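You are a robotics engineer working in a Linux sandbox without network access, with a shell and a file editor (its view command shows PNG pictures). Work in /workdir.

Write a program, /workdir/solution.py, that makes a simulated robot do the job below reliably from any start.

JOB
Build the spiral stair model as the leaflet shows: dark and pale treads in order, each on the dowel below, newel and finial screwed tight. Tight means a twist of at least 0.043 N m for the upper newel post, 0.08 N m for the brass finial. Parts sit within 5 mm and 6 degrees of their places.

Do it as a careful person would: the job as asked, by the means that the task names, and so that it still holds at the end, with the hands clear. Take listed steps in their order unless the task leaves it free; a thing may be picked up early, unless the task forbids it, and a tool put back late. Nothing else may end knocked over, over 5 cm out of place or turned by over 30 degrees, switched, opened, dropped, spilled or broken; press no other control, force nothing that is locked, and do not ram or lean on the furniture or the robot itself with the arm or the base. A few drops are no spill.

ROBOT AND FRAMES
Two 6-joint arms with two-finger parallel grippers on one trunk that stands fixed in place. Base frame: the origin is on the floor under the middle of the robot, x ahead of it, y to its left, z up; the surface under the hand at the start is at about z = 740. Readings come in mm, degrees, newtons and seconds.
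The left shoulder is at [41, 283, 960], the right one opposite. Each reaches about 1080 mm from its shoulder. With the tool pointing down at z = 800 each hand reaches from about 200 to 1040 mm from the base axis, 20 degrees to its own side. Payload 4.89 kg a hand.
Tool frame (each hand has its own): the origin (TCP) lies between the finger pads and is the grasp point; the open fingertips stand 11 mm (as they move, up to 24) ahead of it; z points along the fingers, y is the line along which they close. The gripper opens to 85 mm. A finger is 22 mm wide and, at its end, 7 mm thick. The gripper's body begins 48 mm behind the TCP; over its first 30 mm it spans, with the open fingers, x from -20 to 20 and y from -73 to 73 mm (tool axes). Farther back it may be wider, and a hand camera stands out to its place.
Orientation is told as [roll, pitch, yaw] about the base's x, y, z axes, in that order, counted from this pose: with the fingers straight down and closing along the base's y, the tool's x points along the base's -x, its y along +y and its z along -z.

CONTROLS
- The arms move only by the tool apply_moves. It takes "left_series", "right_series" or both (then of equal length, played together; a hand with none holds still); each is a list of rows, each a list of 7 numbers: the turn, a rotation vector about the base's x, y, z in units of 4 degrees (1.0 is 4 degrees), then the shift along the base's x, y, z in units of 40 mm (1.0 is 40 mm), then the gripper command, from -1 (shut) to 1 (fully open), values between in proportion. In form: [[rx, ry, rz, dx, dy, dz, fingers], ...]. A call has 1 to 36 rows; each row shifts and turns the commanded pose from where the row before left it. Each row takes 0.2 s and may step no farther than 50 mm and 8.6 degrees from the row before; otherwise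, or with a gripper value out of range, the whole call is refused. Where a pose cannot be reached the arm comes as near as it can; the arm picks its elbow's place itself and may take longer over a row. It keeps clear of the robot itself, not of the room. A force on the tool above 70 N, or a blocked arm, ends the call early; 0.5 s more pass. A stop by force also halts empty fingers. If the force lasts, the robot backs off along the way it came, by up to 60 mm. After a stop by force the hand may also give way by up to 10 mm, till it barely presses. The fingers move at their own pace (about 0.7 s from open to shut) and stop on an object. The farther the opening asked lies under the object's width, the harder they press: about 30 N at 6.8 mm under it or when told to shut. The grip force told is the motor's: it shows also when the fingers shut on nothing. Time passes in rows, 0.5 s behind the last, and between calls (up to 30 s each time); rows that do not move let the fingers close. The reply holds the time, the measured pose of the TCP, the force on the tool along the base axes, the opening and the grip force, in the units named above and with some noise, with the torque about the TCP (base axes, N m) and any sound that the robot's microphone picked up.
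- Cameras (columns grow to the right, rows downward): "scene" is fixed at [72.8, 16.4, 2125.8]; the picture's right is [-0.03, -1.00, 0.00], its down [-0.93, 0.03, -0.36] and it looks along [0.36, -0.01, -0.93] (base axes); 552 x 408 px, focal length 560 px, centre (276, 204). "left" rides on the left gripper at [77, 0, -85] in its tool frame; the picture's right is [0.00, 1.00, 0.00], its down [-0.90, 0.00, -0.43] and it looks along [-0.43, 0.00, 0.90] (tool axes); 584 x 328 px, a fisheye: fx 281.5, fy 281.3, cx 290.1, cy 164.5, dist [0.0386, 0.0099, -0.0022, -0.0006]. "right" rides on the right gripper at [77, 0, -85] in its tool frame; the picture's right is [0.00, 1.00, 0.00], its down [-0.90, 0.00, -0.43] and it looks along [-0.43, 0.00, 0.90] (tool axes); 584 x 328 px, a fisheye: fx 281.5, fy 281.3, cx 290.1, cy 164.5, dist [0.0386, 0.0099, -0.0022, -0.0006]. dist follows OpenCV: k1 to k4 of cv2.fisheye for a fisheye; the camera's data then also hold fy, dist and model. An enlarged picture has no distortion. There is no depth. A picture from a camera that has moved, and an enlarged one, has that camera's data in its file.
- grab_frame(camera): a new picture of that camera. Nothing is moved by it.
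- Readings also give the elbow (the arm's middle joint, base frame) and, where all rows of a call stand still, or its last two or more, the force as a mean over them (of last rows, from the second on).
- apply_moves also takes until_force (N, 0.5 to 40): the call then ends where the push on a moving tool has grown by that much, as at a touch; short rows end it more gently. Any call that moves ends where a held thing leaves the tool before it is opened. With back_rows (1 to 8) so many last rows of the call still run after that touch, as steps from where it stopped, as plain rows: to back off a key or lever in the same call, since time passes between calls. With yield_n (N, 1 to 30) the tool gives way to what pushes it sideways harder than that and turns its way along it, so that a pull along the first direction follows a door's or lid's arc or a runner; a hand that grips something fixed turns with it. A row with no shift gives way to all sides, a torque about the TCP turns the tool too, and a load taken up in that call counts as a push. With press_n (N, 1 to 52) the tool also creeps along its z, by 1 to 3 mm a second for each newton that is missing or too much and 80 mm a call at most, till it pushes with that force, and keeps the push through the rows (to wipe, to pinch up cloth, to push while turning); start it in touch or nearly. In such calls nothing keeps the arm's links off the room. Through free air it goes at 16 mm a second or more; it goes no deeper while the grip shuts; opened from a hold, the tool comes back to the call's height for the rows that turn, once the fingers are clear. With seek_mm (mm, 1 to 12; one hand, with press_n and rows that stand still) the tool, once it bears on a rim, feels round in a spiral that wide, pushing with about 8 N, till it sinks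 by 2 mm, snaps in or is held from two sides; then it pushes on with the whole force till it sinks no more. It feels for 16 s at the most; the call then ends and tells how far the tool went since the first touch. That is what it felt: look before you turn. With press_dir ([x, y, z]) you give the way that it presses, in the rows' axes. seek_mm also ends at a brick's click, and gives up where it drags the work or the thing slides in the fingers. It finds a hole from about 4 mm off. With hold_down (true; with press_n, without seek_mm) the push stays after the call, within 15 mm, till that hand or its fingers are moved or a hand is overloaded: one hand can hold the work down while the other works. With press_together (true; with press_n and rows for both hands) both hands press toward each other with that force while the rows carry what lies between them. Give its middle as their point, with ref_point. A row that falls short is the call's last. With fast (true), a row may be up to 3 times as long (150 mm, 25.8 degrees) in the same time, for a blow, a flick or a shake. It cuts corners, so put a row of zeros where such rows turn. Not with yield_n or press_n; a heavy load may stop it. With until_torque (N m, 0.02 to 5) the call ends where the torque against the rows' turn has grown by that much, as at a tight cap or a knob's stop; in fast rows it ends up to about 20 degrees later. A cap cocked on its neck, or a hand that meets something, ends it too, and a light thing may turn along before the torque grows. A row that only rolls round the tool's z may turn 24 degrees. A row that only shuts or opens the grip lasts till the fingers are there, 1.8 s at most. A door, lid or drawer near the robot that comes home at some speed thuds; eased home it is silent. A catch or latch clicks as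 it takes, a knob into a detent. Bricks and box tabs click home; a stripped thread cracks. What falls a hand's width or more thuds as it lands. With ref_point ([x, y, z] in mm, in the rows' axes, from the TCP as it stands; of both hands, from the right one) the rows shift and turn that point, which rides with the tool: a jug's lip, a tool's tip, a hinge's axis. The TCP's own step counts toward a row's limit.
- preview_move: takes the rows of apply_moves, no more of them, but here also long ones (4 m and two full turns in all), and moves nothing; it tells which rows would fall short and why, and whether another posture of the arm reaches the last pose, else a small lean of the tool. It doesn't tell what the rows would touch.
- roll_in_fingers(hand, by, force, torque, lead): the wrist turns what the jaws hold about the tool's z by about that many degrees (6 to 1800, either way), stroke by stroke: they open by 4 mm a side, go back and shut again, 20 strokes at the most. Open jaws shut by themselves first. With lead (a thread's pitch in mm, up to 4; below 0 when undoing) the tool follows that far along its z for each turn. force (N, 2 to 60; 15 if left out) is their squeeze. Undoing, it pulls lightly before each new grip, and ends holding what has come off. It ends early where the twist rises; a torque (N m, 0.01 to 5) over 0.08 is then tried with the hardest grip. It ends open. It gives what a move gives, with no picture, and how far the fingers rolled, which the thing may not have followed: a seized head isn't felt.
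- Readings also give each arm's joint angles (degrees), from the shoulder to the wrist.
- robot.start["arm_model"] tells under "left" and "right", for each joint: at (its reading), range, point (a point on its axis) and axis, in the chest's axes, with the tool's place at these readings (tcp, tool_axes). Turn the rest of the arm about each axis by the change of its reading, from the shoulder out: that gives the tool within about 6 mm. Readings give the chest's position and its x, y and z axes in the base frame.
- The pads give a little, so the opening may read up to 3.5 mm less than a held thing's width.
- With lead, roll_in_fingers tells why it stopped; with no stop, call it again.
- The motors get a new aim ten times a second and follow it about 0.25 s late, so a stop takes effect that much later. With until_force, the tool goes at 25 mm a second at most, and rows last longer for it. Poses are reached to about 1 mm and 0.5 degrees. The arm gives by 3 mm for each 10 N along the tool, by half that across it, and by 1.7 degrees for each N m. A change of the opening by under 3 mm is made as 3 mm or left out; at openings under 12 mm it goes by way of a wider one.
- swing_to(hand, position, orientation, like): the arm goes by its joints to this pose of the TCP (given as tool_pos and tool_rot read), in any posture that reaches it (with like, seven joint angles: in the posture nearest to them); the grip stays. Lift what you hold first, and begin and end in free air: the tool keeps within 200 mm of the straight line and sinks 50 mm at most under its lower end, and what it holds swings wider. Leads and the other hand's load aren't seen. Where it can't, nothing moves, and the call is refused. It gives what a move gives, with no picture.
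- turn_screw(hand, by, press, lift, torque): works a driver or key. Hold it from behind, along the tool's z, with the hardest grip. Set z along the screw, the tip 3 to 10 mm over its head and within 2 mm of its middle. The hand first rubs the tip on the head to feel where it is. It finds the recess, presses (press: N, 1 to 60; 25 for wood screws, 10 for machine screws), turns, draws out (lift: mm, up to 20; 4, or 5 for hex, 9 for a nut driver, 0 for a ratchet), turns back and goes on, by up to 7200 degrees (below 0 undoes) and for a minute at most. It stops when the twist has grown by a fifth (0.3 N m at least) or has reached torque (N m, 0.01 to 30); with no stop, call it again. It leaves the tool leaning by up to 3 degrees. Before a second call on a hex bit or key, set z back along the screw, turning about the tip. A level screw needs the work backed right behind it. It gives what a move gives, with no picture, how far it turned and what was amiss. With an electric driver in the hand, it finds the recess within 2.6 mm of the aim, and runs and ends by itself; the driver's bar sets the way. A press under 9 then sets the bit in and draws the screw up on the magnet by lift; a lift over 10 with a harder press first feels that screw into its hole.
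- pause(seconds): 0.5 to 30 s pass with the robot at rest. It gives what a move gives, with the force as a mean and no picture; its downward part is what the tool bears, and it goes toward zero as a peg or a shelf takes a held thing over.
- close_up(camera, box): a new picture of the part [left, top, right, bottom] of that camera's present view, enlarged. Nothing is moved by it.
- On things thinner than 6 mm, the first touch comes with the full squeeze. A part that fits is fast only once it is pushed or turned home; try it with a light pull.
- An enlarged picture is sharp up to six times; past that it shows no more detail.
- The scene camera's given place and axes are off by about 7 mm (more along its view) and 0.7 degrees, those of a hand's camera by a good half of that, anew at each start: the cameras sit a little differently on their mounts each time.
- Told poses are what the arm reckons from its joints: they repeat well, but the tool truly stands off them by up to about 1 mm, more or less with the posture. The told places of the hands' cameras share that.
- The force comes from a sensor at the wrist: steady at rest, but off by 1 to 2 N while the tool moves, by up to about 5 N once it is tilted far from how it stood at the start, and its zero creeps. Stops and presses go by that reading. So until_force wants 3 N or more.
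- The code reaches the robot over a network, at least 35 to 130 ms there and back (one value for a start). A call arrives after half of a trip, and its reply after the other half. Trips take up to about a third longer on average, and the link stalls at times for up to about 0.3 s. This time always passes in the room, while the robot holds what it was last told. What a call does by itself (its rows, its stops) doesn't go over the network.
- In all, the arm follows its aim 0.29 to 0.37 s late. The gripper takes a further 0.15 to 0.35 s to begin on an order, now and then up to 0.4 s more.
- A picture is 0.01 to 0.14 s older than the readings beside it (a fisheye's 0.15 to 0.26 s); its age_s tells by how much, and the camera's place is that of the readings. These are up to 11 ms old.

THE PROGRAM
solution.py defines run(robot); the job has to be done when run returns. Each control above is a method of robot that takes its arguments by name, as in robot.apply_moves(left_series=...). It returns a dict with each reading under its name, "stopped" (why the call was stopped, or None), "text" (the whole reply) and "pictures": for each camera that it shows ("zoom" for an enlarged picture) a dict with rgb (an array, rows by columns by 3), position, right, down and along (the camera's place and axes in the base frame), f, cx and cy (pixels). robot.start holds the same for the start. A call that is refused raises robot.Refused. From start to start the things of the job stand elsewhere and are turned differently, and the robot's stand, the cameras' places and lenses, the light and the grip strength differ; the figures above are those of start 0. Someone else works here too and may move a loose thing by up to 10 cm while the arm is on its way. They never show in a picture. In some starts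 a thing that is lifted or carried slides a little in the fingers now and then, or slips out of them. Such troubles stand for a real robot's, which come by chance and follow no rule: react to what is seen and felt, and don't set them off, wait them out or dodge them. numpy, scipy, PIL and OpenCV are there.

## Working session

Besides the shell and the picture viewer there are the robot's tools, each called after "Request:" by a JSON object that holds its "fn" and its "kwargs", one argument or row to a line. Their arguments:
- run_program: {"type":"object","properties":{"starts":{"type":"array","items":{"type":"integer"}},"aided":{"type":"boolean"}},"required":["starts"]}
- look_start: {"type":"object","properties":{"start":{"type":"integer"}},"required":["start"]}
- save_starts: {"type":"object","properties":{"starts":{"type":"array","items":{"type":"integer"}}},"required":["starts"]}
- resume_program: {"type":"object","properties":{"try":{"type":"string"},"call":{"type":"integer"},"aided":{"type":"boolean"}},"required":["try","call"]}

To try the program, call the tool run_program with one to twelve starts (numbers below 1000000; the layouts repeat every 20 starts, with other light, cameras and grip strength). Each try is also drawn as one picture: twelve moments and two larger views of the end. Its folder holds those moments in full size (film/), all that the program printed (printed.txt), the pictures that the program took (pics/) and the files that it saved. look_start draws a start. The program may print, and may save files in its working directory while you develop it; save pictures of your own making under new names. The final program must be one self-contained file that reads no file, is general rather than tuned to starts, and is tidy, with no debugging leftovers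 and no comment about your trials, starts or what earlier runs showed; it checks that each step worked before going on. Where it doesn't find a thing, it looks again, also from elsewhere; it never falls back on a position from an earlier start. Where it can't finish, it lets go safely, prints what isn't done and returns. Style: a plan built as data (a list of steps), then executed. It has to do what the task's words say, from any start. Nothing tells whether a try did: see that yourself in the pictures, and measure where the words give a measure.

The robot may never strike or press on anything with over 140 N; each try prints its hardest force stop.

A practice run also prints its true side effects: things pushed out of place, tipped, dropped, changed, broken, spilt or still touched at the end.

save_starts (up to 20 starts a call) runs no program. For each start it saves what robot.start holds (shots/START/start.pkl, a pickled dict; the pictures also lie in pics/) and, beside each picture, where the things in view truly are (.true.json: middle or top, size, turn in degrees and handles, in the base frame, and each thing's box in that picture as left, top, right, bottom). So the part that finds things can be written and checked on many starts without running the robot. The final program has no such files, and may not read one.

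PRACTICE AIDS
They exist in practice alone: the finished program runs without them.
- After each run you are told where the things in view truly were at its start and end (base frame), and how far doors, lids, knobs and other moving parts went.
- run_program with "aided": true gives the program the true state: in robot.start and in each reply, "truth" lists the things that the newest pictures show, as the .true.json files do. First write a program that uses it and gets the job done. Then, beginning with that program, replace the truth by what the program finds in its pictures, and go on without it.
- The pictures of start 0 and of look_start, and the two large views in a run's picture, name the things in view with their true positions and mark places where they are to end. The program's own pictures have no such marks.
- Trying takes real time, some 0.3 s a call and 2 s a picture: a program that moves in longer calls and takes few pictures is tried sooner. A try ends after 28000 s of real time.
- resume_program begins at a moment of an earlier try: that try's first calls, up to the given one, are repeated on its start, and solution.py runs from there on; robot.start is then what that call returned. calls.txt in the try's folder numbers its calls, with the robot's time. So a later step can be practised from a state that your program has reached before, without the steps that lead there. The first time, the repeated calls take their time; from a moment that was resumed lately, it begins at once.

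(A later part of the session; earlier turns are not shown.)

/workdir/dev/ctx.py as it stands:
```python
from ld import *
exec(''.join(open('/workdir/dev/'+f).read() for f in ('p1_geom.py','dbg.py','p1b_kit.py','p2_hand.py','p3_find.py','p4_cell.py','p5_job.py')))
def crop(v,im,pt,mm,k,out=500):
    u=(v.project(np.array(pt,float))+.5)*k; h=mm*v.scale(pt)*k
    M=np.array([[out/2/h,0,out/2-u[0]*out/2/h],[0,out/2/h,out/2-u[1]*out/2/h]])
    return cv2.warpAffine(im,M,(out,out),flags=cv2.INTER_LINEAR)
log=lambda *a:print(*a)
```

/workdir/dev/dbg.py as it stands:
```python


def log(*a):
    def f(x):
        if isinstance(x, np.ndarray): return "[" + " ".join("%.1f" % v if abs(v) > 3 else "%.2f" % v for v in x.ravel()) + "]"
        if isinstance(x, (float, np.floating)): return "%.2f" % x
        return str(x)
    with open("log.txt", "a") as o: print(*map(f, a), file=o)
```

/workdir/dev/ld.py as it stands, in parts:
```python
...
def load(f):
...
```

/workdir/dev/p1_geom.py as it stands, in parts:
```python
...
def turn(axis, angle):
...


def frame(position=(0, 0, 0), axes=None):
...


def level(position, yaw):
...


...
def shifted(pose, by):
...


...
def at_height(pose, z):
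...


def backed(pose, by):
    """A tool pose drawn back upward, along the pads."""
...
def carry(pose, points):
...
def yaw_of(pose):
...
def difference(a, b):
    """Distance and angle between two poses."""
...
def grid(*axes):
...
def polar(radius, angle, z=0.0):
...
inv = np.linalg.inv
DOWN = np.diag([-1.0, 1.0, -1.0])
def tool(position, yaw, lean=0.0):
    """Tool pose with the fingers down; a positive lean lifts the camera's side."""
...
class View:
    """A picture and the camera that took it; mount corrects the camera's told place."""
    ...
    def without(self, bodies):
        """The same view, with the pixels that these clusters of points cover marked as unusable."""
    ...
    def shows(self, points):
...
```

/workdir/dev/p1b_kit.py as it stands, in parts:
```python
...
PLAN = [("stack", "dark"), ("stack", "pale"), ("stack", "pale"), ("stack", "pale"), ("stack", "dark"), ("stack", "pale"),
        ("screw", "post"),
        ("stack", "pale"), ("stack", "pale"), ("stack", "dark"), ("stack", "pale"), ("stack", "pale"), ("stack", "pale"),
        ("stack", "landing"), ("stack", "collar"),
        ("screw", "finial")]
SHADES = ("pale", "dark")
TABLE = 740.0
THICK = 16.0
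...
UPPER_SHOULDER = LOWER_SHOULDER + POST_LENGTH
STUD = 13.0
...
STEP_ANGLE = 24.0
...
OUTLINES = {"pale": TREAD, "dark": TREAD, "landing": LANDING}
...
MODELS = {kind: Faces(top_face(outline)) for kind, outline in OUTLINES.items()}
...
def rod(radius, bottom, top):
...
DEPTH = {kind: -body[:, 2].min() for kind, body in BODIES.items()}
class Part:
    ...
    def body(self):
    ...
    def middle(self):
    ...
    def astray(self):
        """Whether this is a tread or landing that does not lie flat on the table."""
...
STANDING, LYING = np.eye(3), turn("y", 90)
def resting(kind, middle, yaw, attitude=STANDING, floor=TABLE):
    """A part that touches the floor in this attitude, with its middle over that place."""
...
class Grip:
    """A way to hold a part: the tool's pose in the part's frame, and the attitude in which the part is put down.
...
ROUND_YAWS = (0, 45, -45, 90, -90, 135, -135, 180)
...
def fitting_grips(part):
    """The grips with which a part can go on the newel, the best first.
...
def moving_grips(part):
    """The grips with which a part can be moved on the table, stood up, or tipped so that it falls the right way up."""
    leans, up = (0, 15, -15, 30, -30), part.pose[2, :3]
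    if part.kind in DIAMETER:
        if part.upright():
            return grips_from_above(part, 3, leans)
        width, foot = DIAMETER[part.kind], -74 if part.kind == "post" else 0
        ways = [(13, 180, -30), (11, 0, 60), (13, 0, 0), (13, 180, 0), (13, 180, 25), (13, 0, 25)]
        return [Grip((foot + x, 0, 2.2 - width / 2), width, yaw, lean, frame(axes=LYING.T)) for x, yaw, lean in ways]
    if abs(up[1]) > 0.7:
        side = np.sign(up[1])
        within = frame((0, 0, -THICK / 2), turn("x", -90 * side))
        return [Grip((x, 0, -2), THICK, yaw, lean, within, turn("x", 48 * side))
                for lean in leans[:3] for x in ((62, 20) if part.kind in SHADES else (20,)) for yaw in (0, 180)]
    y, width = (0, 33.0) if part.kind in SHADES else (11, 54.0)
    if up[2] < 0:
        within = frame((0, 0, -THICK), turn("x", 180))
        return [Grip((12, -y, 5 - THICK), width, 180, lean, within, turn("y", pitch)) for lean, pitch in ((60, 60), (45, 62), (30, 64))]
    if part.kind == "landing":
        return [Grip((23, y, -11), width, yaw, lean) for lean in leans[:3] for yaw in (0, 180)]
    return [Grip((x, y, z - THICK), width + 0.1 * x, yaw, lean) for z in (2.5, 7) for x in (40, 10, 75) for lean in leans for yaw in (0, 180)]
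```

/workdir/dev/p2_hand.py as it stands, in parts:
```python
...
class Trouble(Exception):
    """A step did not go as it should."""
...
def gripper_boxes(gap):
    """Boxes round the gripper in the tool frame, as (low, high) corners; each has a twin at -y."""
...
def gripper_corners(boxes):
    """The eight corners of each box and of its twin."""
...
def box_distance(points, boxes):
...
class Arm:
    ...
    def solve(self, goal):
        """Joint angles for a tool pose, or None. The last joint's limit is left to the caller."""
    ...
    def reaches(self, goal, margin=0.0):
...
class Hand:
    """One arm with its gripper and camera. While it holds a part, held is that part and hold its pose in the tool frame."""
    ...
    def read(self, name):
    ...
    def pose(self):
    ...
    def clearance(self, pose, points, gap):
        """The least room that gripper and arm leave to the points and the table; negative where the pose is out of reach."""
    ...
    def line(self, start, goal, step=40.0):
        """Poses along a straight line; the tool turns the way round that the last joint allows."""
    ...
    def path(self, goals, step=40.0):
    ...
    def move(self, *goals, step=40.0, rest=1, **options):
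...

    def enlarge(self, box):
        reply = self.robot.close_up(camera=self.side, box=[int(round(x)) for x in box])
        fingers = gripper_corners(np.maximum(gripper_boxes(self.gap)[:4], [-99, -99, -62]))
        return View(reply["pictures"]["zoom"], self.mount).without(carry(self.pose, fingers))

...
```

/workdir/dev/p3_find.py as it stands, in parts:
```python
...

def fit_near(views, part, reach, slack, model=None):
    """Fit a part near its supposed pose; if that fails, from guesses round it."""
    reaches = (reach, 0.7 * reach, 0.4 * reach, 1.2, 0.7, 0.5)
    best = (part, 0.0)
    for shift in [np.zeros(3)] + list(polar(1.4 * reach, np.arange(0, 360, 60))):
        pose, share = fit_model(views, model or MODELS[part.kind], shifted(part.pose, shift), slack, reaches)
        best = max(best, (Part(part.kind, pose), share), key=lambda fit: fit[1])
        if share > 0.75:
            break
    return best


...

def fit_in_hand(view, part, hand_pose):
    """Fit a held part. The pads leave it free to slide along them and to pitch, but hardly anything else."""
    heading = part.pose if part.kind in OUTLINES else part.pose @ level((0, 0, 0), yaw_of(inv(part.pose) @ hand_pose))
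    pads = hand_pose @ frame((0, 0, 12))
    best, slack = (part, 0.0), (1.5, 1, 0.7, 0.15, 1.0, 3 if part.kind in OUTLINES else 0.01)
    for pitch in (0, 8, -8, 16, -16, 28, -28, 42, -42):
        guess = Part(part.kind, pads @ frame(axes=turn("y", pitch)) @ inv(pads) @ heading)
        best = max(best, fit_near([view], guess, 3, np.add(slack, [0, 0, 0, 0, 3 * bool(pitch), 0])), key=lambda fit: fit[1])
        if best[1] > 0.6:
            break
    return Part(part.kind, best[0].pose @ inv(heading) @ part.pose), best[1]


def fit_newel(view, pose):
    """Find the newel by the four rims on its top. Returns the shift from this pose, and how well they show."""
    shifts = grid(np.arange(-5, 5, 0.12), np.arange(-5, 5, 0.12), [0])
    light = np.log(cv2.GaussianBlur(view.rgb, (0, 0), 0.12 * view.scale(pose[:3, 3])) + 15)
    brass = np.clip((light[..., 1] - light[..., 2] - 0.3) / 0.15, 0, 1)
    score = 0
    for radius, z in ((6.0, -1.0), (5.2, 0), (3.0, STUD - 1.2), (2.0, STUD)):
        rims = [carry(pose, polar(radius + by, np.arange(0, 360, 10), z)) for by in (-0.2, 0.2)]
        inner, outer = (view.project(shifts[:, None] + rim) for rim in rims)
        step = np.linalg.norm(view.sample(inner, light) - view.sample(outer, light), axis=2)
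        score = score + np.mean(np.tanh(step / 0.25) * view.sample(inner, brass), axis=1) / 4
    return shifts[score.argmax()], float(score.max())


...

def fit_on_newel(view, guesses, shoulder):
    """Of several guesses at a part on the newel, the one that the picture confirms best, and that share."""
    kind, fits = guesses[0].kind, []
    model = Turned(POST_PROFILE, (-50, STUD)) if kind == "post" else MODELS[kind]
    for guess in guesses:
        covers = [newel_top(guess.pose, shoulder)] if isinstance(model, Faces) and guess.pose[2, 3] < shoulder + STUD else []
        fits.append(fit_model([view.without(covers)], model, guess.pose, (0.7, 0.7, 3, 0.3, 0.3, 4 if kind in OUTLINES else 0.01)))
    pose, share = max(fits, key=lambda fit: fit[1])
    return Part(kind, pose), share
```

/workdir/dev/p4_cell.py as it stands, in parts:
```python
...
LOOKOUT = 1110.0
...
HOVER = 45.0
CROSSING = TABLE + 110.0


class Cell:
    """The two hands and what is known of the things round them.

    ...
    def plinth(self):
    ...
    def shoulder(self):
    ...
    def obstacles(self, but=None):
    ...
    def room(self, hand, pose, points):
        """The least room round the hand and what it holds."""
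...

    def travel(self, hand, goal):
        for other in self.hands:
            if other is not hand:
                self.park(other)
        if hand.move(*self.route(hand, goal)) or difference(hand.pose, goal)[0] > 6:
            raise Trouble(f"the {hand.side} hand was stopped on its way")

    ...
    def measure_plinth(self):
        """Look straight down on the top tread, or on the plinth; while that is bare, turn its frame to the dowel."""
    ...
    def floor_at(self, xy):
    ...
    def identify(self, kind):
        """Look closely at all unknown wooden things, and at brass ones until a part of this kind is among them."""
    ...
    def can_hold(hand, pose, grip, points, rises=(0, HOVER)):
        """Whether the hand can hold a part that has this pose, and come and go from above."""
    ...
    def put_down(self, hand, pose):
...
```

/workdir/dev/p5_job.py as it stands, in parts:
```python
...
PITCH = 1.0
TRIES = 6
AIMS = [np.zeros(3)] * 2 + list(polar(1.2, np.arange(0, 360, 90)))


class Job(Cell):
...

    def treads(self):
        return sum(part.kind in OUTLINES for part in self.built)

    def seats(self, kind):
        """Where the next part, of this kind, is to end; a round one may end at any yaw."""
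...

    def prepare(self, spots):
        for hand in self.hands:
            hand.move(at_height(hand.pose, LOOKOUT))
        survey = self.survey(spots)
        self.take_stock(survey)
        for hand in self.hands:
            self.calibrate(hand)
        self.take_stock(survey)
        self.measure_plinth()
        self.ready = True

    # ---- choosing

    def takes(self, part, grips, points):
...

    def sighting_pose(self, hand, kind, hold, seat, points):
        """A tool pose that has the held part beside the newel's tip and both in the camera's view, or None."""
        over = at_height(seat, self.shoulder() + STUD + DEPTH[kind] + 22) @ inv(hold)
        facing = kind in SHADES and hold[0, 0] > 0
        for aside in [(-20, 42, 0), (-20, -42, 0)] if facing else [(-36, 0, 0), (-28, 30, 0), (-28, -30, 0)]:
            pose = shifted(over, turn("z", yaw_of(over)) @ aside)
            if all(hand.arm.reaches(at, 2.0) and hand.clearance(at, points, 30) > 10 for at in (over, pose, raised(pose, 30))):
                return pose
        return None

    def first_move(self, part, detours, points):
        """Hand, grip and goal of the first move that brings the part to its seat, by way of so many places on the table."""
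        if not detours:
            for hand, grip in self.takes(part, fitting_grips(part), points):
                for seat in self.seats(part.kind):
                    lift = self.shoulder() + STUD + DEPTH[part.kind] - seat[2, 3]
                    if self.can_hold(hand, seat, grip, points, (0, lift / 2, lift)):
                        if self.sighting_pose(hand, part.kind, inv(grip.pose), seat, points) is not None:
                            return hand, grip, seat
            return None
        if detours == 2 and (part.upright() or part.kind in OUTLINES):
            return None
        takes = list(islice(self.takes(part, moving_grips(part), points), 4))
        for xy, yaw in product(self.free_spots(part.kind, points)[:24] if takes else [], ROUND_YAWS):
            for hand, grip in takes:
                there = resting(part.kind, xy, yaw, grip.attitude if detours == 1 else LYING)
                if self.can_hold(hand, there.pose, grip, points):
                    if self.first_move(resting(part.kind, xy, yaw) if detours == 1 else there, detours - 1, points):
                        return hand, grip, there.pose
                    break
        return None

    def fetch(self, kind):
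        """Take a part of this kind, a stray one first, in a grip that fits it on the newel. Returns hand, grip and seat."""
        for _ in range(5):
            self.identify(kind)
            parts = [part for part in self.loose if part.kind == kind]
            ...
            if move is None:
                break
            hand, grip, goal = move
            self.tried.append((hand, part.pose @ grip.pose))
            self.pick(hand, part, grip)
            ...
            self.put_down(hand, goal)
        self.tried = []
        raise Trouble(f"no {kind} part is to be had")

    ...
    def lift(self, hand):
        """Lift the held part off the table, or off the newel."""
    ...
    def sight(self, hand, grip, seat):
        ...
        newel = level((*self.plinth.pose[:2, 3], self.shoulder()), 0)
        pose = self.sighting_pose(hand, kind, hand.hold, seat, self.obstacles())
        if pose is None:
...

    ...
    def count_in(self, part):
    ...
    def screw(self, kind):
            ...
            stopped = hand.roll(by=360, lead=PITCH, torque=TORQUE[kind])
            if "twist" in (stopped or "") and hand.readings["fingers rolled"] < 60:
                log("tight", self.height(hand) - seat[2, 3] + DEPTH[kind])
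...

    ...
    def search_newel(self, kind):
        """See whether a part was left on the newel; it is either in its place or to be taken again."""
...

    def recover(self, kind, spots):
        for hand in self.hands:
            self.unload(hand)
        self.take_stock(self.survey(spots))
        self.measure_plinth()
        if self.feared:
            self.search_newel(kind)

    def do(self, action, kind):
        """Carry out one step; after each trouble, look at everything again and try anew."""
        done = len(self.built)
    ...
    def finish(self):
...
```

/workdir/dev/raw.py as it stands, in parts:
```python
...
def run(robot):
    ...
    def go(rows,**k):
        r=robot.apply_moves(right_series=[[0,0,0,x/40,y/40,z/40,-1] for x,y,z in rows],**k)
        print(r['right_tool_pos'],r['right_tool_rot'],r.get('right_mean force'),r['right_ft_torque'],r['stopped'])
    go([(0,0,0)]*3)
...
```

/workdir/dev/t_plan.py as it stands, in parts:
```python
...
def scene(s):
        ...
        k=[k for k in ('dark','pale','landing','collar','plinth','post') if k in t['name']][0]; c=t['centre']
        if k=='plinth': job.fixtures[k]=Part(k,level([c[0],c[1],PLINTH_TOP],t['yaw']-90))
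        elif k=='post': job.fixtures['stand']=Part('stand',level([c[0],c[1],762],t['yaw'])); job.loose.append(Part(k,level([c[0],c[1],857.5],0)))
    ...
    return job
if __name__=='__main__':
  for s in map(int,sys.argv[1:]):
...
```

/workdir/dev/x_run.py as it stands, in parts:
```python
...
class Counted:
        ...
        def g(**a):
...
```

```bash
cd /workdir/dev; cat > t_fake.py <<'E'
from t_plan import *
import ctx, os
G=ctx.__dict__; G['log']=lambda *a:None
OUT=[]
def play(s,poses,**o):
    for p in poses[::3]+poses[-1:]:
        if not s.arm.reaches(p,-1.2): OUT.append('UNREACH'); break
    p=poses[-1]; r=s.readings
    r[s.side+'_tool_pos']=p[:3,3]; r[s.side+'_tool_rot']=Rotation.from_matrix(p[:3,:3]@DOWN).as_euler('xyz',degrees=True)
    r[s.side+'_mean force']=np.zeros(3); r['stopped']=None; r['time']=r.get('time',0)+0.2*len(poses)+.6
    r[s.side+'_finger_gap']=s.opening if s.opening>0 else s.want
Hand.play=play
def zoom(s,points,margin=1.15):
    v=copy(s.lens); v.pose=s.pose@s.camera
    return v.without(carry(s.pose,gripper_corners(np.maximum(gripper_boxes(s.gap)[:4],[-99,-99,-62]))))
Hand.zoom=zoom
def roll(s,**o): s.readings['fingers rolled']=0; return 'twist'
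Hand.roll=roll
Cell.inspect=lambda s,h,p:None
G['fit_near']=lambda v,p,*a:(p,1.0)
LAST={}
def fih(v,p,h): LAST['held']=p; return p,1.0
G['fit_in_hand']=fih
def fn(v,pose):
    h=LAST['held']; b=h.body()
    sh=v.without([b]).shows(carry(pose,rod(6,0,STUD))).mean()
    if sh<0.95: OUT.append('HIDDEN%.1f'%sh)
    return np.zeros(3),1.0
G['fit_newel']=fn
G['fit_on_newel']=lambda v,g,s:(g[0],1.0)
pick0=Cell.pick
def pick(s,h,p,g):
    h.want=g.width; OUT.append(h.side[0]+str(g.name[2])+('m' if g.name[1]==180 and p.kind in SHADES and g.name[0]==0 else '')); pick0(s,h,p,g)
Cell.pick=pick
put0=Cell.put_down
def put(s,h,p): OUT[-1]+='>'; put0(s,h,p)
Cell.put_down=put
def setup(s,seed):
    rng=np.random.default_rng(seed*100+s); job=scene(s); job.ready=True
    f=f'../runs/020_start{100+s}/state1.pkl'
    if os.path.exists(f):
        d=pickle.load(open(f,'rb'))
        if 'leaflet' in d['fixtures']: job.fixtures['leaflet']=Part('leaflet',d['fixtures']['leaflet'])
    def free(p,m=8):
        pts=job.obstacles(p)[:,:2]; b=p.body()[::3,:2]
        return min(np.linalg.norm(pts-q,axis=1).min() for q in b)>m and (p.kind=='plinth' or job.floor_at(p.middle()[:2])==TABLE)
    while 1:
        p=resting('finial',rng.uniform([430,-420],[900,-50]),rng.uniform(0,360),LYING)
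        if free(p,25): job.loose.append(p); break
    if seed:
        for p in [job.plinth]+[job.loose[i] for i in rng.permutation(len(job.loose))[:4]]:
            old=p.pose
            for _ in range(30):
                if p.kind=='post': break
                p.pose=shifted(old,polar(rng.uniform(30,100),rng.uniform(0,360)))@level((0,0,0),rng.uniform(-20,20)*(p.kind!='finial'))
                if free(p): break
                p.pose=old
    for h in job.hands: h.move(at_height(h.pose,LOOKOUT))
    return job
if __name__=='__main__':
  seed=int(sys.argv[1])
  for s in map(int,sys.argv[2:]):
    job=setup(s,seed); OUT.clear(); t0=time.time()
    for action,kind in PLAN:
        try: getattr(job,action)(kind)
        except Trouble as t:
            OUT.append(f'[{t}]')
            for h in job.hands: h.held=None; h.opening=85; h.move(at_height(h.pose,LOOKOUT))
            job.feared=[]; job.count_in(Part(kind,job.seats(kind)[0]))
        if len(job.built) in (3,9,15):
            try: job.measure_plinth()
            except Trouble as t: OUT.append(f'[mp {t}]')
    job.finish()
    print(s,' '.join(OUT),round(time.time()-t0),flush=True)
E
export OMP_NUM_THREADS=1 OPENBLAS_NUM_THREADS=1; (python3 t_fake.py 0 0 1 2 3 4 5 6 7 8 9 > /tmp/a.txt 2>&1 &  python3 t_fake.py 0 10 11 12 13 14 15 16 17 18 19 > /tmp/b.txt 2>&1; wait); cat /tmp/a.txt /tmp/b.txt
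```

```text
0 r32 l32 l32 r32 l32 l32 r0 r48 HIDDEN0.5 r30m r30m r30m r15 l32 l0 r0 r60> r0 9
1 r32 l32 r32 r32 r32 l32 r0 r48 r32 [the right hand has no clear way] r32 l32 r15 r32 l0 r0 r-30> r0 7
2 r32 l32 r32 l32 l32 l32 r0 l48 HIDDEN0.5 r32 l32 l32 r15 r15 l0 r0 r60> r0 8
3 r32 r30m l32 l32 l32 l15 r0 r44m r32 [the right hand has no clear way] l32 l32 r15 l32 l0 r0 l-30> r0 9
4 l30m l32 l32 l32 l32 r32 r0 r48 l30m l30m r30m l32 r0> l32 l0 r0 l-30> r0 9
5 r32 l32 r32 l32 r32 r32 r0 r48 r30m [mp the right hand has no clear way] l30m l32 l32 r32 l0 r0 l-30> r0 10
6 r32 r32 l32 r32 l32 l15 r0 r48 HIDDEN0.5 r30m r30m l30m l32 r15> l32 l0 r0 r60> r0 9
7 r32 r32 r30m r15 r15 l15 r0 r44m l32 l32 r32 r32 l32 l12 r0 l-30> r0 9
8 r32 l32 l32 r32 l32 l0 r0 l48 l32 r32 r32 l32 r32 l0 r0 r60> r0 7
9 r32 l32 l30m r32 l32 l32 r0 r44m l32 r30m l32 r15 r32 l0 l0 r0> r60> r0 8
10 r32 r30m l32 r15 r32 l32 r0 r44m r32 l32 l32 l32 r32 l0 r0 l-30> r0 6
11 r32 l30m l32 l32 r32 r32 r0 r48 r30m l32 l32 l32 l32 l0 r0 r60> r0 8
12 r32 l32 r32 r32 r32 r32 r0 r44m r32 l30m r32 l32 l32 l0 r0 r-30> l0 7
13 r32 r32 l32 l32 l32 r32 r0 r48 r32 r32 l32 r32 l32 l0 r0 r60> r0 7
14 r32 l32 l30m l32 l32 r32 r0 r48 HIDDEN0.5 r30m r30m l32 r30m r15 l12 r0 r60> r0 8
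15 r32 r32 r32 r32 r32 r30m r0 l48 HIDDEN0.9 r32 l32 l30m r32 l32 l0 r0 r0> r60 [the right hand has no clear way] 9
16 l32 l32 r32 r32 r32 l32 r0 r48 r32 l30m l30m r32 l30> r15 l0 r0 l-30> r0 8
17 r32 l30m l32 l32 l32 r32 r0 r44m r30m l32 l32 r15 r32 l0 r0 r-30> r0 7
18 r32 l32 r32 r32 l15 r32 r0 r44m r30m r0> l30m l30m r15 l32 l12 r15 [no finial part is to be had] 7
19 r32 l32 r32 l32 l32 r15 r0 l48 HIDDEN0.9 r32 r32 r32 r32 r15> l15 l0 r0 r60> r0 8
```

```bash
cd /workdir/dev; cat > t_dbg.py <<'E'
from t_fake import *
r0=Cell.route
def route(self,hand,goal):
    try: return r0(self,hand,goal)
    except Trouble:
        start,points=hand.pose,self.obstacles()
        print('FAIL',hand.side,hand.held and hand.held.kind,len(self.built),'start',start[:3,3].round(),np.round(hand.arm.solve(start)),round(self.room(hand,start,points),1),'goal',goal[:3,3].round(),np.round(hand.arm.solve(goal)),round(self.room(hand,goal,points),1),'plinth',self.plinth.pose[:2,3])
        for rise in (0,60,120,160,200,250,300):
            ends=[at_height(p,max(p[2,3],CROSSING+rise)) for p in (start,goal)]
            print(rise,[ ' '.join(str(int(self.room(hand,p,points))) for p in hand.line(a,b,25)[::2]) for a,b in ((start,ends[0]),ends,(ends[1],goal))])
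        raise
Cell.route=route
seed=int(sys.argv[1])
for s in map(int,sys.argv[2:]):
    job=setup(s,seed)
    try:
        for action,kind in PLAN:
            getattr(job,action)(kind)
            if len(job.built) in (3,9,15): job.measure_plinth()
    except Trouble as t: print(s,t,[(p.kind,p.pose[:3,3].round(),p.pose[:3,2].round(1)) for p in job.loose][-1:])
E
python3 t_dbg.py 0 1 5 15 18
```

```text
FAIL right None 8 start [615.  -8. 929.] [13. 41. 69. 78. 52. 44.] 15.8 goal [ 839. -134.  814.] [ 4. 73. 22. 70. 68. 41.] 33.5 plinth [609.  -2.]
0 ['15', '12 7 10 54 77 69', '51']
60 ['15', '12 24 31 62 104 -1', '-1 57']
120 ['15', '12 47 74 99 130 -1', '-1 -1 76 33']
160 ['15 15', '16 50 95 131 -1 -1', '-1 -1 -1 57']
200 ['15 15 35', '38 67 105 149 -1 -1', '-1 -1 -1 -1 56']
250 ['15 15 36 82', '83 103 134 -1 -1 -1', '-1 -1 -1 -1 -1 57']
300 ['15 15 36 83 131', '132 145 -1 -1 -1 -1', '-1 -1 -1 -1 -1 -1 57']
1 the right hand has no clear way [('finial', array([ 892., -313.,  751.]), array([-0.9,  0.5,  0. ]))]
FAIL right None 9 start [646. -42. 947.] [  28.   26.   99.  149.  108. -145.] 15.4 goal [ 728.  -57. 1024.] [16. 57. 20. 56. 84. 15.] 51.0 plinth [657. -44.]
0 ['15', '11 9 10 5 0 0 0 0 0 4 14 25 36 46', '51']
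60 ['15', '11 9 10 5 0 0 0 0 0 4 14 25 36 46', '51']
120 ['15', '14 13 10 5 0 0 0 0 0 6 16 26 36 46', '51']
160 ['15 16', '16 13 9 5 2 0 0 2 6 10 17 27 37 46', '51']
200 ['15 16 35', '34 34 32 31 29 28 27 26 26 28 32 36 -1 -1 -1 -1', '55']
250 ['15 17 40 81', '80 80 79 78 78 77 76 76 76 77 -1 -1 -1 -1 -1 -1', '-1 58']
300 ['15 18 43 85 130', '129 129 128 128 127 127 126 126 126 -1 -1 -1 -1 -1 -1 -1', '-1 -1 -1']
5 the right hand has no clear way [('finial', array([ 578., -412.,  751.]), array([-0.7,  0.7,  0. ]))]
FAIL right None 15 start [ 505. -220.  810.] [  8.  18. 125. 143.  90.   8.] 3.8 goal [ 524. -220.  809.] [ 6. 49. 77. 65. 85.  3.] 16.1 plinth [563. -62.]
0 ['3', '4 0 0 0 0 0', '0']
60 ['3 25', '40 36 32 27 21 13', '0 0 16']
120 ['3 23 46 74', '73 73 73 72 66 62', '38 0 0 16']
160 ['3 25 51 83', '101 100 97 92 87 84', '74 34 0 0 16']
200 ['3 24 49 79 114', '131 127 122 117 112 106', '90 64 23 0 0']
250 ['3 24 49 80 115 144', '158 157 155 151 148 142', '121 90 65 24 0 0']
300 ['3 25 49 80 116 145 173', '189 189 188 189 186 182', '160 121 91 66 24 0 0']
15 the right hand has no clear way [('finial', array([ 492., -220.,  751.]), array([1., 0., 0.]))]
18 no finial part is to be had [('finial', array([840., -86., 751.]), array([ 0.9, -0.3,  0. ]))]
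```

```bash
cd /workdir/dev; cat > ed.py <<'E'
def sub(f,a,b,n=1):
    s=open(f).read(); assert s.count(a)>=1,(f,a); assert n==0 or s.count(a)==n,(f,a,s.count(a)); open(f,'w').write(s.replace(a,b))
def between(f,a,b,new):
    s=open(f).read(); i=s.index(a); j=s.index(b,i) if b else len(s); open(f,'w').write(s[:i]+new+s[j:])
E
python3 - <<'E'
from ed import *
f='p4_cell.py'
between(f,'    def route(','    def travel','''    def clear(self, hand, start, goal, points, least):
        return all(self.room(hand, pose, points) > least for pose in hand.line(start, goal, 25))

    def exits(self, hand, pose, lowest, offsets, points):
        """Poses in free air that a straight line joins to this one, each with its cost."""
        least = np.clip(self.room(hand, pose, points) - 1.5, -1, 10)
        ends = [(np.abs(by).sum(), shifted(at_height(pose, max(pose[2, 3], lowest)), by)) for by in offsets]
        return [(cost, end) for cost, end in ends if self.room(hand, end, points) > MARGIN and self.clear(hand, pose, end, points, least)]

    def way(self, hand, start, goal, offsets):
        """The lowest clear way: out into free air, across and in. Empty if there is none."""
        points = self.obstacles()
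        lowest = CROSSING if np.linalg.norm((goal - start)[:2, 3]) > 60 else min(start[2, 3], goal[2, 3])
        pairs = product(*(self.exits(hand, pose, lowest, offsets, points) for pose in (start, goal)))
        for (_, out), (_, into) in sorted(pairs, key=lambda pair: pair[0][0] + pair[1][0])[:300]:
            if self.clear(hand, out, into, points, MARGIN):
                return [out, into, goal]
        return []

    def route(self, hand, goal):
        """A clear way to the goal; where there is no direct one, by way of a pose high over the hand's side of the table."""
        home = tool((450, 330 * hand.sign, LOOKOUT), 0)
        for stops, offsets in product(([goal], [home, goal]), (UPWARD, UPWARD + SIDEWARD)):
            ways = [self.way(hand, a, b, offsets) for a, b in zip([hand.pose] + stops, stops)]
            if all(ways):
                return sum(ways, [])
        raise Trouble(f"the {hand.side} hand has no clear way")

''')
sub(f,"CROSSING = TABLE + 110.0\n","""CROSSING = TABLE + 110.0
MARGIN = 18.0
UPWARD = list(grid([0], [0], [0, 30, 60, 90, 120, 160, 200, 250, 300]))
SIDEWARD = list(polar(110.0, np.arange(0, 360, 45), np.array([[0], [80], [160], [260]])).reshape(-1, 3))
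""")
f='p2_hand.py'
between(f,'    def enlarge','    def zoom','''    def without_fingers(self, view, pose, gap):
        return view.without(carry(pose, gripper_corners(np.maximum(gripper_boxes(gap)[:4], [-99, -99, -62]))))

    def would_see(self, pose, gap, points, covers):
        """Whether the camera, with the tool at this pose, would see these points past the fingers and these bodies."""
        view = self.lens.without([])
        view.pose = pose @ self.camera
        return self.without_fingers(view, pose, gap).without(covers).shows(points).all()

    def enlarge(self, box):
        reply = self.robot.close_up(camera=self.side, box=[int(round(x)) for x in box])
        return self.without_fingers(View(reply["pictures"]["zoom"], self.mount), self.pose, self.gap)

''')
f='p5_job.py'
between(f,'    def sighting_pose','    def first_move','''    def sighting_pose(self, hand, kind, grip, seat, points):
        """A tool pose that has the held part beside the newel's tip and both in the camera's view, or None."""
        over = at_height(seat, self.shoulder() + STUD + DEPTH[kind] + 22)
        tip = rod(9, 0, STUD) + [*seat[:2, 3], self.shoulder()]
        for aside in ASIDE:
            place = shifted(over, turn("z", yaw_of(over @ grip.pose)) @ aside)
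            pose = place @ grip.pose
            if all(hand.arm.reaches(at, 2.0) and hand.clearance(at, points, grip.width) > 10 for at in (over @ grip.pose, pose)):
                if hand.would_see(pose, grip.width, tip, [Part(kind, place).body()]):
                    return pose
        return None

''')
sub(f,"self.sighting_pose(hand, part.kind, inv(grip.pose), seat, points)","self.sighting_pose(hand, part.kind, grip, seat, points)")
sub(f,"self.sighting_pose(hand, kind, hand.hold, seat, self.obstacles())","self.sighting_pose(hand, kind, grip, seat, self.obstacles())")
sub(f,"TRIES = 6\n","TRIES = 6\nASIDE = [(-36, 0, 0), (-20, 42, 0), (-20, -42, 0), (-36, 30, 0), (-36, -30, 0), (-10, 52, 0), (-10, -52, 0)]\n")
E
sed -i 's/^def pick(s,h,p,g):/sp0=Job.sighting_pose\ndef sp(s,h,k,g,seat,pts):\n    r=sp0(s,h,k,g,seat,pts)\n    if h.held and r is not None:\n        o=(turn("z",-yaw_of(r))@(r-seat@g.pose)[:3,3]).round()\n        if abs(o[1])>1: OUT[-1]+="(%d,%d)"%tuple(o[:2])\n    return r\nJob.sighting_pose=sp\ndef pick(s,h,p,g):/' t_fake.py
cat > fk.sh <<'E'
export OMP_NUM_THREADS=1 OPENBLAS_NUM_THREADS=1; (python3 t_fake.py $1 0 1 2 3 4 5 6 7 8 9 > /tmp/a.txt 2>&1 &  python3 t_fake.py $1 10 11 12 13 14 15 16 17 18 19 > /tmp/b.txt 2>&1; wait); cat /tmp/a.txt /tmp/b.txt
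E
sh fk.sh 0
```

```text
Still running in the background as job /tmp/bash_jobs.1000/1c1fc184e607 (pid 4122).
```

```bash
cat /tmp/a.txt /tmp/b.txt
```

```text
0 r32 l32 l32 r32 l32 l32(-36,30) r0 [no pale part is to be had] r30m(-20,42) r30m(-20,42) r30m(-20,42) r15 r32 l0 r0 r60> r0 104
1 r32 l32 r32 r32 r32 l32 r0 [no pale part is to be had] r32 r32(-36,30) l32 r15 r32 l0 r0 r-30> r0 98
2 r32 l32 r32 l32 l32 l32 r0 [no pale part is to be had] l32 l32 l32 r15 r32(-36,-30) l0 r0 r60> r0 138
3 r32 r30m(-20,42) l32 l32 l32 l15 r0 [no pale part is to be had] r30m(-20,42) r32(-36,30) l32 r15 l32 l0 r0 l-30> r0 124
4 l30m(-20,-42) l32 l32 l32 l32 r32 r0 [no pale part is to be had] l30m(-20,42) r32(-36,30) r32(-20,42) r32 l32 l0 r0 l-30> r0 104
10 r32 r30m(-20,42) l32 r15 r32 l32 r0 [no pale part is to be had] r30m(-20,42) l32 r32 l32 l32 l0 r0 l-30> r0 92
11 r32 l30m(-20,42) l32 l32 r32 r32 r0 [no pale part is to be had] r32(-36,30) l32 l32 r15 l32 l0 r0(-20,42) r60> l0 107
12 r32 l32 r32 r32 r32 r32 r0 [no pale part is to be had] r30m(-20,42) l30m(-20,42) r32 r32 l32 l0 r0 r-30> r0 89
13 r32 r32 l32 l32 l32 r32 r0 [no pale part is to be had] r32 r32 r32 l32 r32 l0 r0(-20,42) r60> r0 82
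14 r32 l32 l30m(-20,42) l32 l32 r32 r0 [no pale part is to be had] r30m(-20,42) r30m(-20,42) l32 r15(-20,-42) r15 l12 r0 r60> r0 108
15 r32 r32 r32 r32 r32 r30m(-20,42) r0 [no pale part is to be had] l32 l32(-36,30) r32 l15 r32 l0 r0 r0> r60> r0 108
```

```bash
kill -- -$(cat /tmp/bash_jobs.1000/1c1fc184e607/pid); cd /workdir/dev; cat > t_vis.py <<'E'
from t_fake import *
job=scene(0); hand=job.hands[1]
for kind,grips in (('pale',fitting_grips(resting('pale',(0,0),0))),('landing',fitting_grips(resting('landing',(0,0),0))[:1]),('post',fitting_grips(resting('post',(0,0),0))[:1]),('finial',fitting_grips(resting('finial',(0,0),0))[:1])):
  for g in grips:
    over=level((600,0,984+STUD+DEPTH[kind]+22),0)
    tip=rod(7.5,0,STUD)+[600,0,984]
    out=[]
    for a in [(-24,0),(-30,0),(-36,0),(-44,0),(-52,0),(-20,42),(-28,30),(-36,30),(-40,20),(-10,52),(0,50),(0,60),(-20,52),(20,50)]:
        place=shifted(over,turn('z',yaw_of(over@g.pose))@[*a,0]); pose=place@g.pose
        s=hand.would_see(pose,g.width,tip,[Part(kind,place).body()])
        lp=carry(inv(pose),tip); lp[:,1]=abs(lp[:,1])
        out.append('%s%s%d'%(str(a).replace(' ',''),'+' if s else '-',box_distance(lp,gripper_boxes(g.width))))
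    print(kind,g.name,' '.join(out))
E
python3 t_vis.py
```

```text
pale (-9, 0, 32) (-24,0)+33 (-30,0)+36 (-36,0)+39 (-44,0)+43 (-52,0)+47 (-20,42)+32 (-28,30)+32 (-36,30)+37 (-40,20)+38 (-10,52)+34 (0,50)-31 (0,60)+38 (-20,52)+37 (20,50)-35
pale (-9, 0, 15) (-24,0)+31 (-30,0)+32 (-36,0)+34 (-44,0)+37 (-52,0)+42 (-20,42)+31 (-28,30)+30 (-36,30)+32 (-40,20)+33 (-10,52)+34 (0,50)-31 (0,60)+38 (-20,52)+36 (20,50)-35
pale (-9, 0, 48) (-24,0)-32 (-30,0)-35 (-36,0)-39 (-44,0)+45 (-52,0)+51 (-20,42)-31 (-28,30)-32 (-36,30)-37 (-40,20)+39 (-10,52)-33 (0,50)-31 (0,60)-37 (-20,52)-36 (20,50)-36
pale (-9, 0, 0) (-24,0)+26 (-30,0)+27 (-36,0)+29 (-44,0)+33 (-52,0)+38 (-20,42)+27 (-28,30)+25 (-36,30)+27 (-40,20)+27 (-10,52)+32 (0,50)+31 (0,60)+38 (-20,52)+32 (20,50)-35
pale (0, 180, 30) (-24,0)-37 (-30,0)-40 (-36,0)-43 (-44,0)-47 (-52,0)-52 (-20,42)+36 (-28,30)-37 (-36,30)-41 (-40,20)-42 (-10,52)+37 (0,50)-32 (0,60)+39 (-20,52)+41 (20,50)-33
pale (0, 180, 15) (-24,0)-33 (-30,0)-35 (-36,0)-38 (-44,0)-43 (-52,0)-48 (-20,42)+33 (-28,30)-32 (-36,30)-36 (-40,20)-37 (-10,52)+36 (0,50)+33 (0,60)+39 (-20,52)+38 (20,50)-32
pale (0, 180, 44) (-24,0)-38 (-30,0)-42 (-36,0)-46 (-44,0)-51 (-52,0)-56 (-20,42)-36 (-28,30)-38 (-36,30)-43 (-40,20)-46 (-10,52)-36 (0,50)-32 (0,60)+39 (-20,52)+41 (20,50)-33
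landing (12, 0, 0) (-24,0)+35 (-30,0)+38 (-36,0)+42 (-44,0)+48 (-52,0)+55 (-20,42)+30 (-28,30)+35 (-36,30)+40 (-40,20)+46 (-10,52)+27 (0,50)+27 (0,60)+28 (-20,52)+30 (20,50)-27
post (0, 0, 0) (-24,0)+94 (-30,0)+94 (-36,0)+95 (-44,0)+97 (-52,0)+99 (-20,42)+96 (-28,30)+95 (-36,30)+96 (-40,20)+96 (-10,52)+99 (0,50)+98 (0,60)+101 (-20,52)+99 (20,50)+98
finial (0, 0, 0) (-24,0)+28 (-30,0)+30 (-36,0)+33 (-44,0)+38 (-52,0)+44 (-20,42)+32 (-28,30)+30 (-36,30)+34 (-40,20)+34 (-10,52)+37 (0,50)+36 (0,60)+42 (-20,52)+38 (20,50)+37
```

```bash
cd /workdir/dev; python3 - <<'E'
from ed import *
f='p5_job.py'
between(f,'ASIDE =','AIMS','ASIDE = [(x, side * y, 0) for x, y in ((-36, 0), (-46, 0), (-20, 42), (-42, 22), (-20, 53), (0, 60)) for side in (1, -1)[:1 + bool(y)]]\n')
sub(f,"rod(9, 0, STUD) + [*seat","rod(7.5, 0, STUD) + [*seat")
E
timeout 500 sh fk.sh 0
```

```text
0 r32 l32 l32 r32 l32 l32(-20,42) r0 r48 r32(-20,42) r30m(-20,42) r30m(-20,42) r15 l32 l0 r0 r60> r0 20
1 r32 l32 r32 r32 r32 l32 r0 r48 r32 r32(-20,42) l32 r32(-20,-42) l32 l0 r0 r-30> r0 15
2 r32 l32 r32 l32 l32 l32 r0 l48(-42,22) r32 l32 l32 r15 r32(-20,-53) l0 r0 r60> r0 19
3 r32 r30m(-20,42) l32 l32 l32 l15 r0 r44m(-20,53) l32(-20,-42) r32(-20,53) l32 r15 r32 l0 r0 l-30> r0 19
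4 l30m(-20,-42) l32 l32 l32 l32 r32 r0 r48 l30m(-20,42) r32(-20,42) r32(-20,42) l32 r0> l32 l0 r0 l-30> r0 21
5 r32 l32 r32 l32 r32 r32 r0 r48 r30m(-20,42) l30m(-20,42) l32 l32 r32 l0 r0 l-30> r0 18
6 r32 r32 l32 r32 l32 l15 r0 r48(-42,22) l32(-20,42) r30m(-20,42) l30m(-20,42) r30m(-20,42) r15(-20,-42) l0 r0 r60> r0 21
7 r32 r32 r30m(-20,42) r32(-20,53) r15 l15(-20,-42) r0 r44m(-20,53) l32 l32 r32 r32 l32 l12 r0(-20,42) l-30> r0 21
8 r32 l32 l32 r32 l32 l0 r0 l48 l32 r32 r32 l32 r32 l0 r0 r60> r0 21
9 r32 l32 l30m(-20,42) r32 l32 l32 r0 r44m(-20,53) l32 r32(-20,53) l32 r32(-20,-42) r32 l0 l0 r0> r60> r0 19
10 r32 r30m(-20,42) l32 r15 r32 l32 r0 r44m(-20,53) r32 l32 l32 l32 r32 l0 r0 l-30> r0 16
11 r32 l30m(-20,42) l32 l32 r32 r32 r0 r48 r32(-20,42) l32 l32 l32 r32(-20,-42) l0 r0(-20,42) r60> r0 15
12 r32 l32 r32 r32 r32 r32 r0 r44m(-20,53) r32 l30m(-20,42) r32 l32 l32 l0 r0 r-30> l0 17
13 r32 r32 l32 l32 l32 r32 r0 r48 r32 r32 l32 r32 l32 l0 r0(-20,42) r60> r0 14
14 r32 l32 l30m(-20,42) l32 l32 r32 r0 r48(-42,22) r30m(-20,42) l32(-20,-53) l32 r15(-20,-42) r15 l12 r0 r60> r0 19
15 r32 r32 r32 r32 r32 r30m(-20,42) r0 l48 r32 l32(-20,53) l32(0,60) r32 l32 l0 r0 r0> r60> r0 20
16 l32 l32 r32 r32 r32 l32 r0 r48 r32 l30m(-20,42) l30m(-20,42) r32 l30> r15 l0(-20,-42) r0 l-30> r0 16
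17 r32 l30m(-20,42) l32 l32 l32 r32 r0 r44m(-20,-42) r30m(-20,42) l32 l32 r15 r32 l0 r0 r-30> r0 14
18 r32 l32 r32 r32 l15(-20,42) r32 r0 r44m(-20,53) r32(-20,42) r0> l30m(-20,42) l30m(-20,42) r32(-20,-42) l32 l12 r15 [no finial part is to be had] 14
19 r32 l32 r32 l32 l32 r15 r0 l48 r32 r32 r32 r32 r15> l15 l0 r0 r60> r0 18
```

```bash
cd /workdir/dev; cat > t_dbg2.py <<'E'
from t_fake import *
job=setup(int(sys.argv[2]),int(sys.argv[1]))
try:
    for action,kind in PLAN: getattr(job,action)(kind)
except Trouble as t:
    print(t,len(job.built),'plinth',job.plinth.pose[:2,3],yaw_of(job.plinth.pose),'stand',job.fixtures['stand'].pose[:2,3])
    for p in job.loose:
      if p.kind==kind:
        pts=job.obstacles(p); print(p.pose[:3,3].round(),p.pose[:3,2].round(2),yaw_of(p.pose))
        for g in moving_grips(p)[:8]:
            print(' ',g.name,[[(h.arm.reaches(backed(p.pose@g.pose,r),4),round(h.clearance(backed(p.pose@g.pose,r),pts,g.opening))) for r in (0,45)] for h in job.hands])
    p=resting(kind,(0,0),0)
    for g in fitting_grips(p)[:8]:
        seat=job.seats(kind)[0]; pts=job.obstacles(); lift=job.shoulder()+STUD+DEPTH[kind]-seat[2,3]
        print('seat',g.name,[(job.can_hold(h,seat,g,pts,(0,lift/2,lift)),job.sighting_pose(h,kind,g,seat,pts) is not None) for h in job.hands])
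E
python3 t_dbg2.py 0 18;  timeout 500 sh fk.sh 1 | grep "\[\|UNR\|HID"
```

```text
no finial part is to be had 15 plinth [705. -93.] -177.0 stand [ 870. -250.]
[840. -86. 751.] [ 0.95 -0.32  0.  ] -18.604482526820906
  (13, 180, -30) [[(False, -1), (False, -1)], [(False, -1), (False, -1)]]
  (11, 0, 60) [[(False, -1), (False, -1)], [(False, -1), (False, -1)]]
  (13, 0, 0) [[(False, -1), (False, -1)], [(np.True_, -17), (np.True_, 0)]]
  (13, 180, 0) [[(False, -1), (False, -1)], [(np.True_, -17), (np.True_, 0)]]
  (13, 180, 25) [[(np.False_, -49), (np.False_, -43)], [(np.True_, -50), (np.True_, -39)]]
  (13, 0, 25) [[(False, -1), (False, -1)], [(False, -1), (False, -1)]]
seat (0, 0, 0) [(True, True), (True, True)]
seat (0, 45, 0) [(True, True), (True, True)]
seat (0, -45, 0) [(True, True), (True, True)]
seat (0, 90, 0) [(True, True), (True, True)]
seat (0, -90, 0) [(True, True), (True, True)]
seat (0, 135, 0) [(True, True), (True, True)]
seat (0, -135, 0) [(True, True), (True, True)]
seat (0, 180, 0) [(True, True), (True, True)]
3 l32 l30m(-20,42) l32 r32 l32 l32(-20,42) r0 r44m(-20,53) l32(-20,-42) l32 l32 r32(-20,-42) r32 [no landing part is to be had] r0 r-30> r0 14
```

```bash
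cd /workdir/dev; python3 t_dbg2.py 1 3;  timeout 550 sh fk.sh 2 | grep "\[\|UNR\|HID"
```

```text
no landing part is to be had 13 plinth [651.81603799  13.41237611] -165.11535537442242 stand [ 770. -150.]
[774.  88. 756.] [0. 0. 1.] 84.0
  (23, 0, 0) [[(np.True_, 0), (np.True_, 0)], [(np.True_, -13), (np.True_, 0)]]
  (23, 180, 0) [[(np.True_, 0), (np.True_, 4)], [(np.True_, -13), (np.True_, 4)]]
  (23, 0, 15) [[(np.True_, 0), (np.True_, 9)], [(False, -1), (False, -1)]]
  (23, 180, 15) [[(np.True_, -20), (np.True_, -1)], [(np.True_, -40), (np.True_, -15)]]
  (23, 0, -15) [[(np.True_, -20), (np.True_, -1)], [(np.True_, -40), (np.True_, -15)]]
  (23, 180, -15) [[(np.True_, 0), (np.True_, 29)], [(False, -1), (False, -1)]]
seat (12, 0, 0) [(True, True), (True, True)]
seat (12, 0, 12) [(True, True), (True, True)]
seat (12, 0, -12) [(True, True), (True, True)]
```

```bash
cd /workdir/dev; python3 - <<'E'
from ed import *
f='p5_job.py'
between(f,'    def treads(self):','    def prepare','''    def step(self, number):
        """Where a tread or the landing is to end; the lowest is number 0."""
        return self.plinth.pose @ level((0, 0, (number + 1) * THICK), number * STEP_ANGLE)

    def seats(self, kind):
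        """Where the next part, of this kind, is to end; a round one may end at any yaw."""
        if kind in OUTLINES:
            return [self.step(sum(part.kind in OUTLINES for part in self.built))]
        return [level((*self.plinth.pose[:2, 3], UPPER_SHOULDER), yaw) for yaw in ROUND_YAWS]

''')
between(f,'''            hand, grip, goal = move
            self.tried''','''        self.tried = []
        raise''','''            if not detours:
                self.take(part, *move[:2])
                return move
            self.shift(part, *move)
''')
sub(f,'''    def fetch(self, kind):''','''    def take(self, part, hand, grip):
        self.tried.append((hand, part.pose @ grip.pose))
        self.pick(hand, part, grip)

    def shift(self, part, hand, grip, goal):
        self.take(part, hand, grip)
        self.lift(hand)
        self.put_down(hand, goal)

    def make_way(self):
        """Move aside the parts that the growing stair would shut in."""
        for kind in ("collar", "finial"):
            self.identify(kind)
        steps = [kind for _, kind in PLAN if kind in OUTLINES]
        stair = np.concatenate([Part(kind, self.step(number)).body() for number, kind in enumerate(steps)])
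        for part in [part for part in self.loose if part.kind in MODELS and part.kind != "post" and not part.astray()]:
            points = self.obstacles(part)
            if not any(self.takes(part, moving_grips(part), np.r_[points, stair])):
                moves = (self.first_move(part, detours, points) for detours in (1, 2))
                move = next(filter(None, moves), None)
                log("make way", part.kind, move is not None)
                if move:
                    self.shift(part, *move)

    def fetch(self, kind):''')
sub(f,'''        self.measure_plinth()
        self.ready = True
''','''        self.measure_plinth()
        self.ready = True
        self.make_way()
''')
sub(f,'''        if self.feared:
            self.search_newel(kind)
''','''        if self.feared:
            self.search_newel(kind)
        elif difference(before, self.plinth.pose)[0] > 15:
            self.make_way()
''')
sub(f,'''    def recover(self, kind, spots):
''','''    def recover(self, kind, spots):
        before = self.plinth.pose
''')
f='p1b_kit.py'
sub(f,'''        return [Grip((foot + x, 0, 2.2 - width / 2), width, yaw, lean, frame(axes=LYING.T)) for x, yaw, lean in ways]
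''','''        grips = [Grip((foot + x, 0, 2.2 - width / 2), width, yaw, lean, frame(axes=LYING.T)) for x, yaw, lean in ways]
        by_its_ends = product((0, 25, 45), (90, -90)) if part.kind == "finial" else []
        return grips + [Grip((17.6, 0, 2.2 - width / 2), 35.3, yaw, lean, frame(axes=LYING.T)) for lean, yaw in by_its_ends]
''')
E
sed -i 's/^    job=setup(s,seed); OUT.clear(); t0=time.time()/    job=setup(s,seed); OUT.clear(); t0=time.time(); job.make_way(); OUT.append("|")/' t_fake.py;  timeout 550 sh fk.sh 0 | sed 's/([-0-9,]*)//g'; python3 t_fake.py 1 3
```

```text
0 | r32 l32 l32 r32 l32 l32 r0 r48 r32 r30m r30m r15 l32 l0 r0 r60> r0 19
1 | r32 l32 r32 r32 r32 l32 r0 r48 r32 r32 l32 r32 l32 l0 r0 r-30> r0 15
2 | r32 l32 r32 l32 l32 l32 r0 l48 r32 l32 l32 r15 r32 l0 r0 r60> r0 19
3 | r32 r30m l32 l32 l32 l15 r0 r44m l32 r32 l32 r15 r32 l0 r0 l-30> r0 19
4 | l30m l32 l32 l32 l32 r32 r0 r48 l30m r32 r32 l32 r0> l32 l0 r0 l-30> r0 21
5 | r32 l32 r32 l32 r32 r32 r0 r48 r30m l30m l32 l32 r32 l0 r0 l-30> r0 19
6 | r32 r32 l32 r32 l32 l15 r0 r48 l32 r30m l30m r30m r15 l0 r0 r60> r0 21
7 | r32 r32 r30m r32 r15 l15 r0 r44m l32 l32 r32 r32 l32 l12 r0 l-30> r0 21
8 | r32 l32 l32 r32 l32 l0 r0 l48 l32 r32 r32 l32 r32 l0 r0 r60> r0 20
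9 l15> | r32 l32 r32 r32 l32 l32 r0 r44m l32 r32 l32 r32 r32 l0 l0 r0> r60> r0 21
10 | r32 r30m l32 r15 r32 l32 r0 r44m r32 l32 l32 l32 r32 l0 r0 l-30> r0 15
11 | r32 l30m l32 l32 r32 r32 r0 r48 r32 l32 l32 l32 r32 l0 r0 r60> r0 16
12 | r32 l32 r32 r32 r32 r32 r0 r44m r32 l30m r32 l32 l32 l0 r0 r-30> l0 18
13 | r32 r32 l32 l32 l32 r32 r0 r48 r32 r32 l32 r32 l32 l0 r0 r60> r0 15
14 | r32 l32 l30m l32 l32 r32 r0 r48 r30m l32 l32 r15 r15 l12 r0 r60> r0 19
15 | r32 r32 r32 r32 r32 r30m r0 l48 r32 l32 l32 r32 l32 l0 r0 r0> r60> r0 19
16 l30> | l32 l32 r32 r32 r32 l32 r0 r48 r32 l30m l30m r32 l0 l0 r0 l-30> r0 16
17 | r32 l30m l32 l32 l32 r32 r0 r44m r30m l32 l32 r15 r32 l0 r0 r-30> r0 14
18 | r32 l32 r32 r32 l15 r32 r0 r44m r32 r0> l30m l30m r32 l32 l12 r15 l45> l-30> r0 30
19 | r32 l32 r32 l32 l32 r15 r0 l48 r32 r32 r32 r32 r15> l15 l0 r0 r60> r0 18
3 | l32 l30m(-20,42) l32 r32 l32 l32(-20,42) r0 r44m(-20,53) l32(-20,-42) l32 l32 r32(-20,-42) r32 [no landing part is to be had] r0 r-30> r0 16
```

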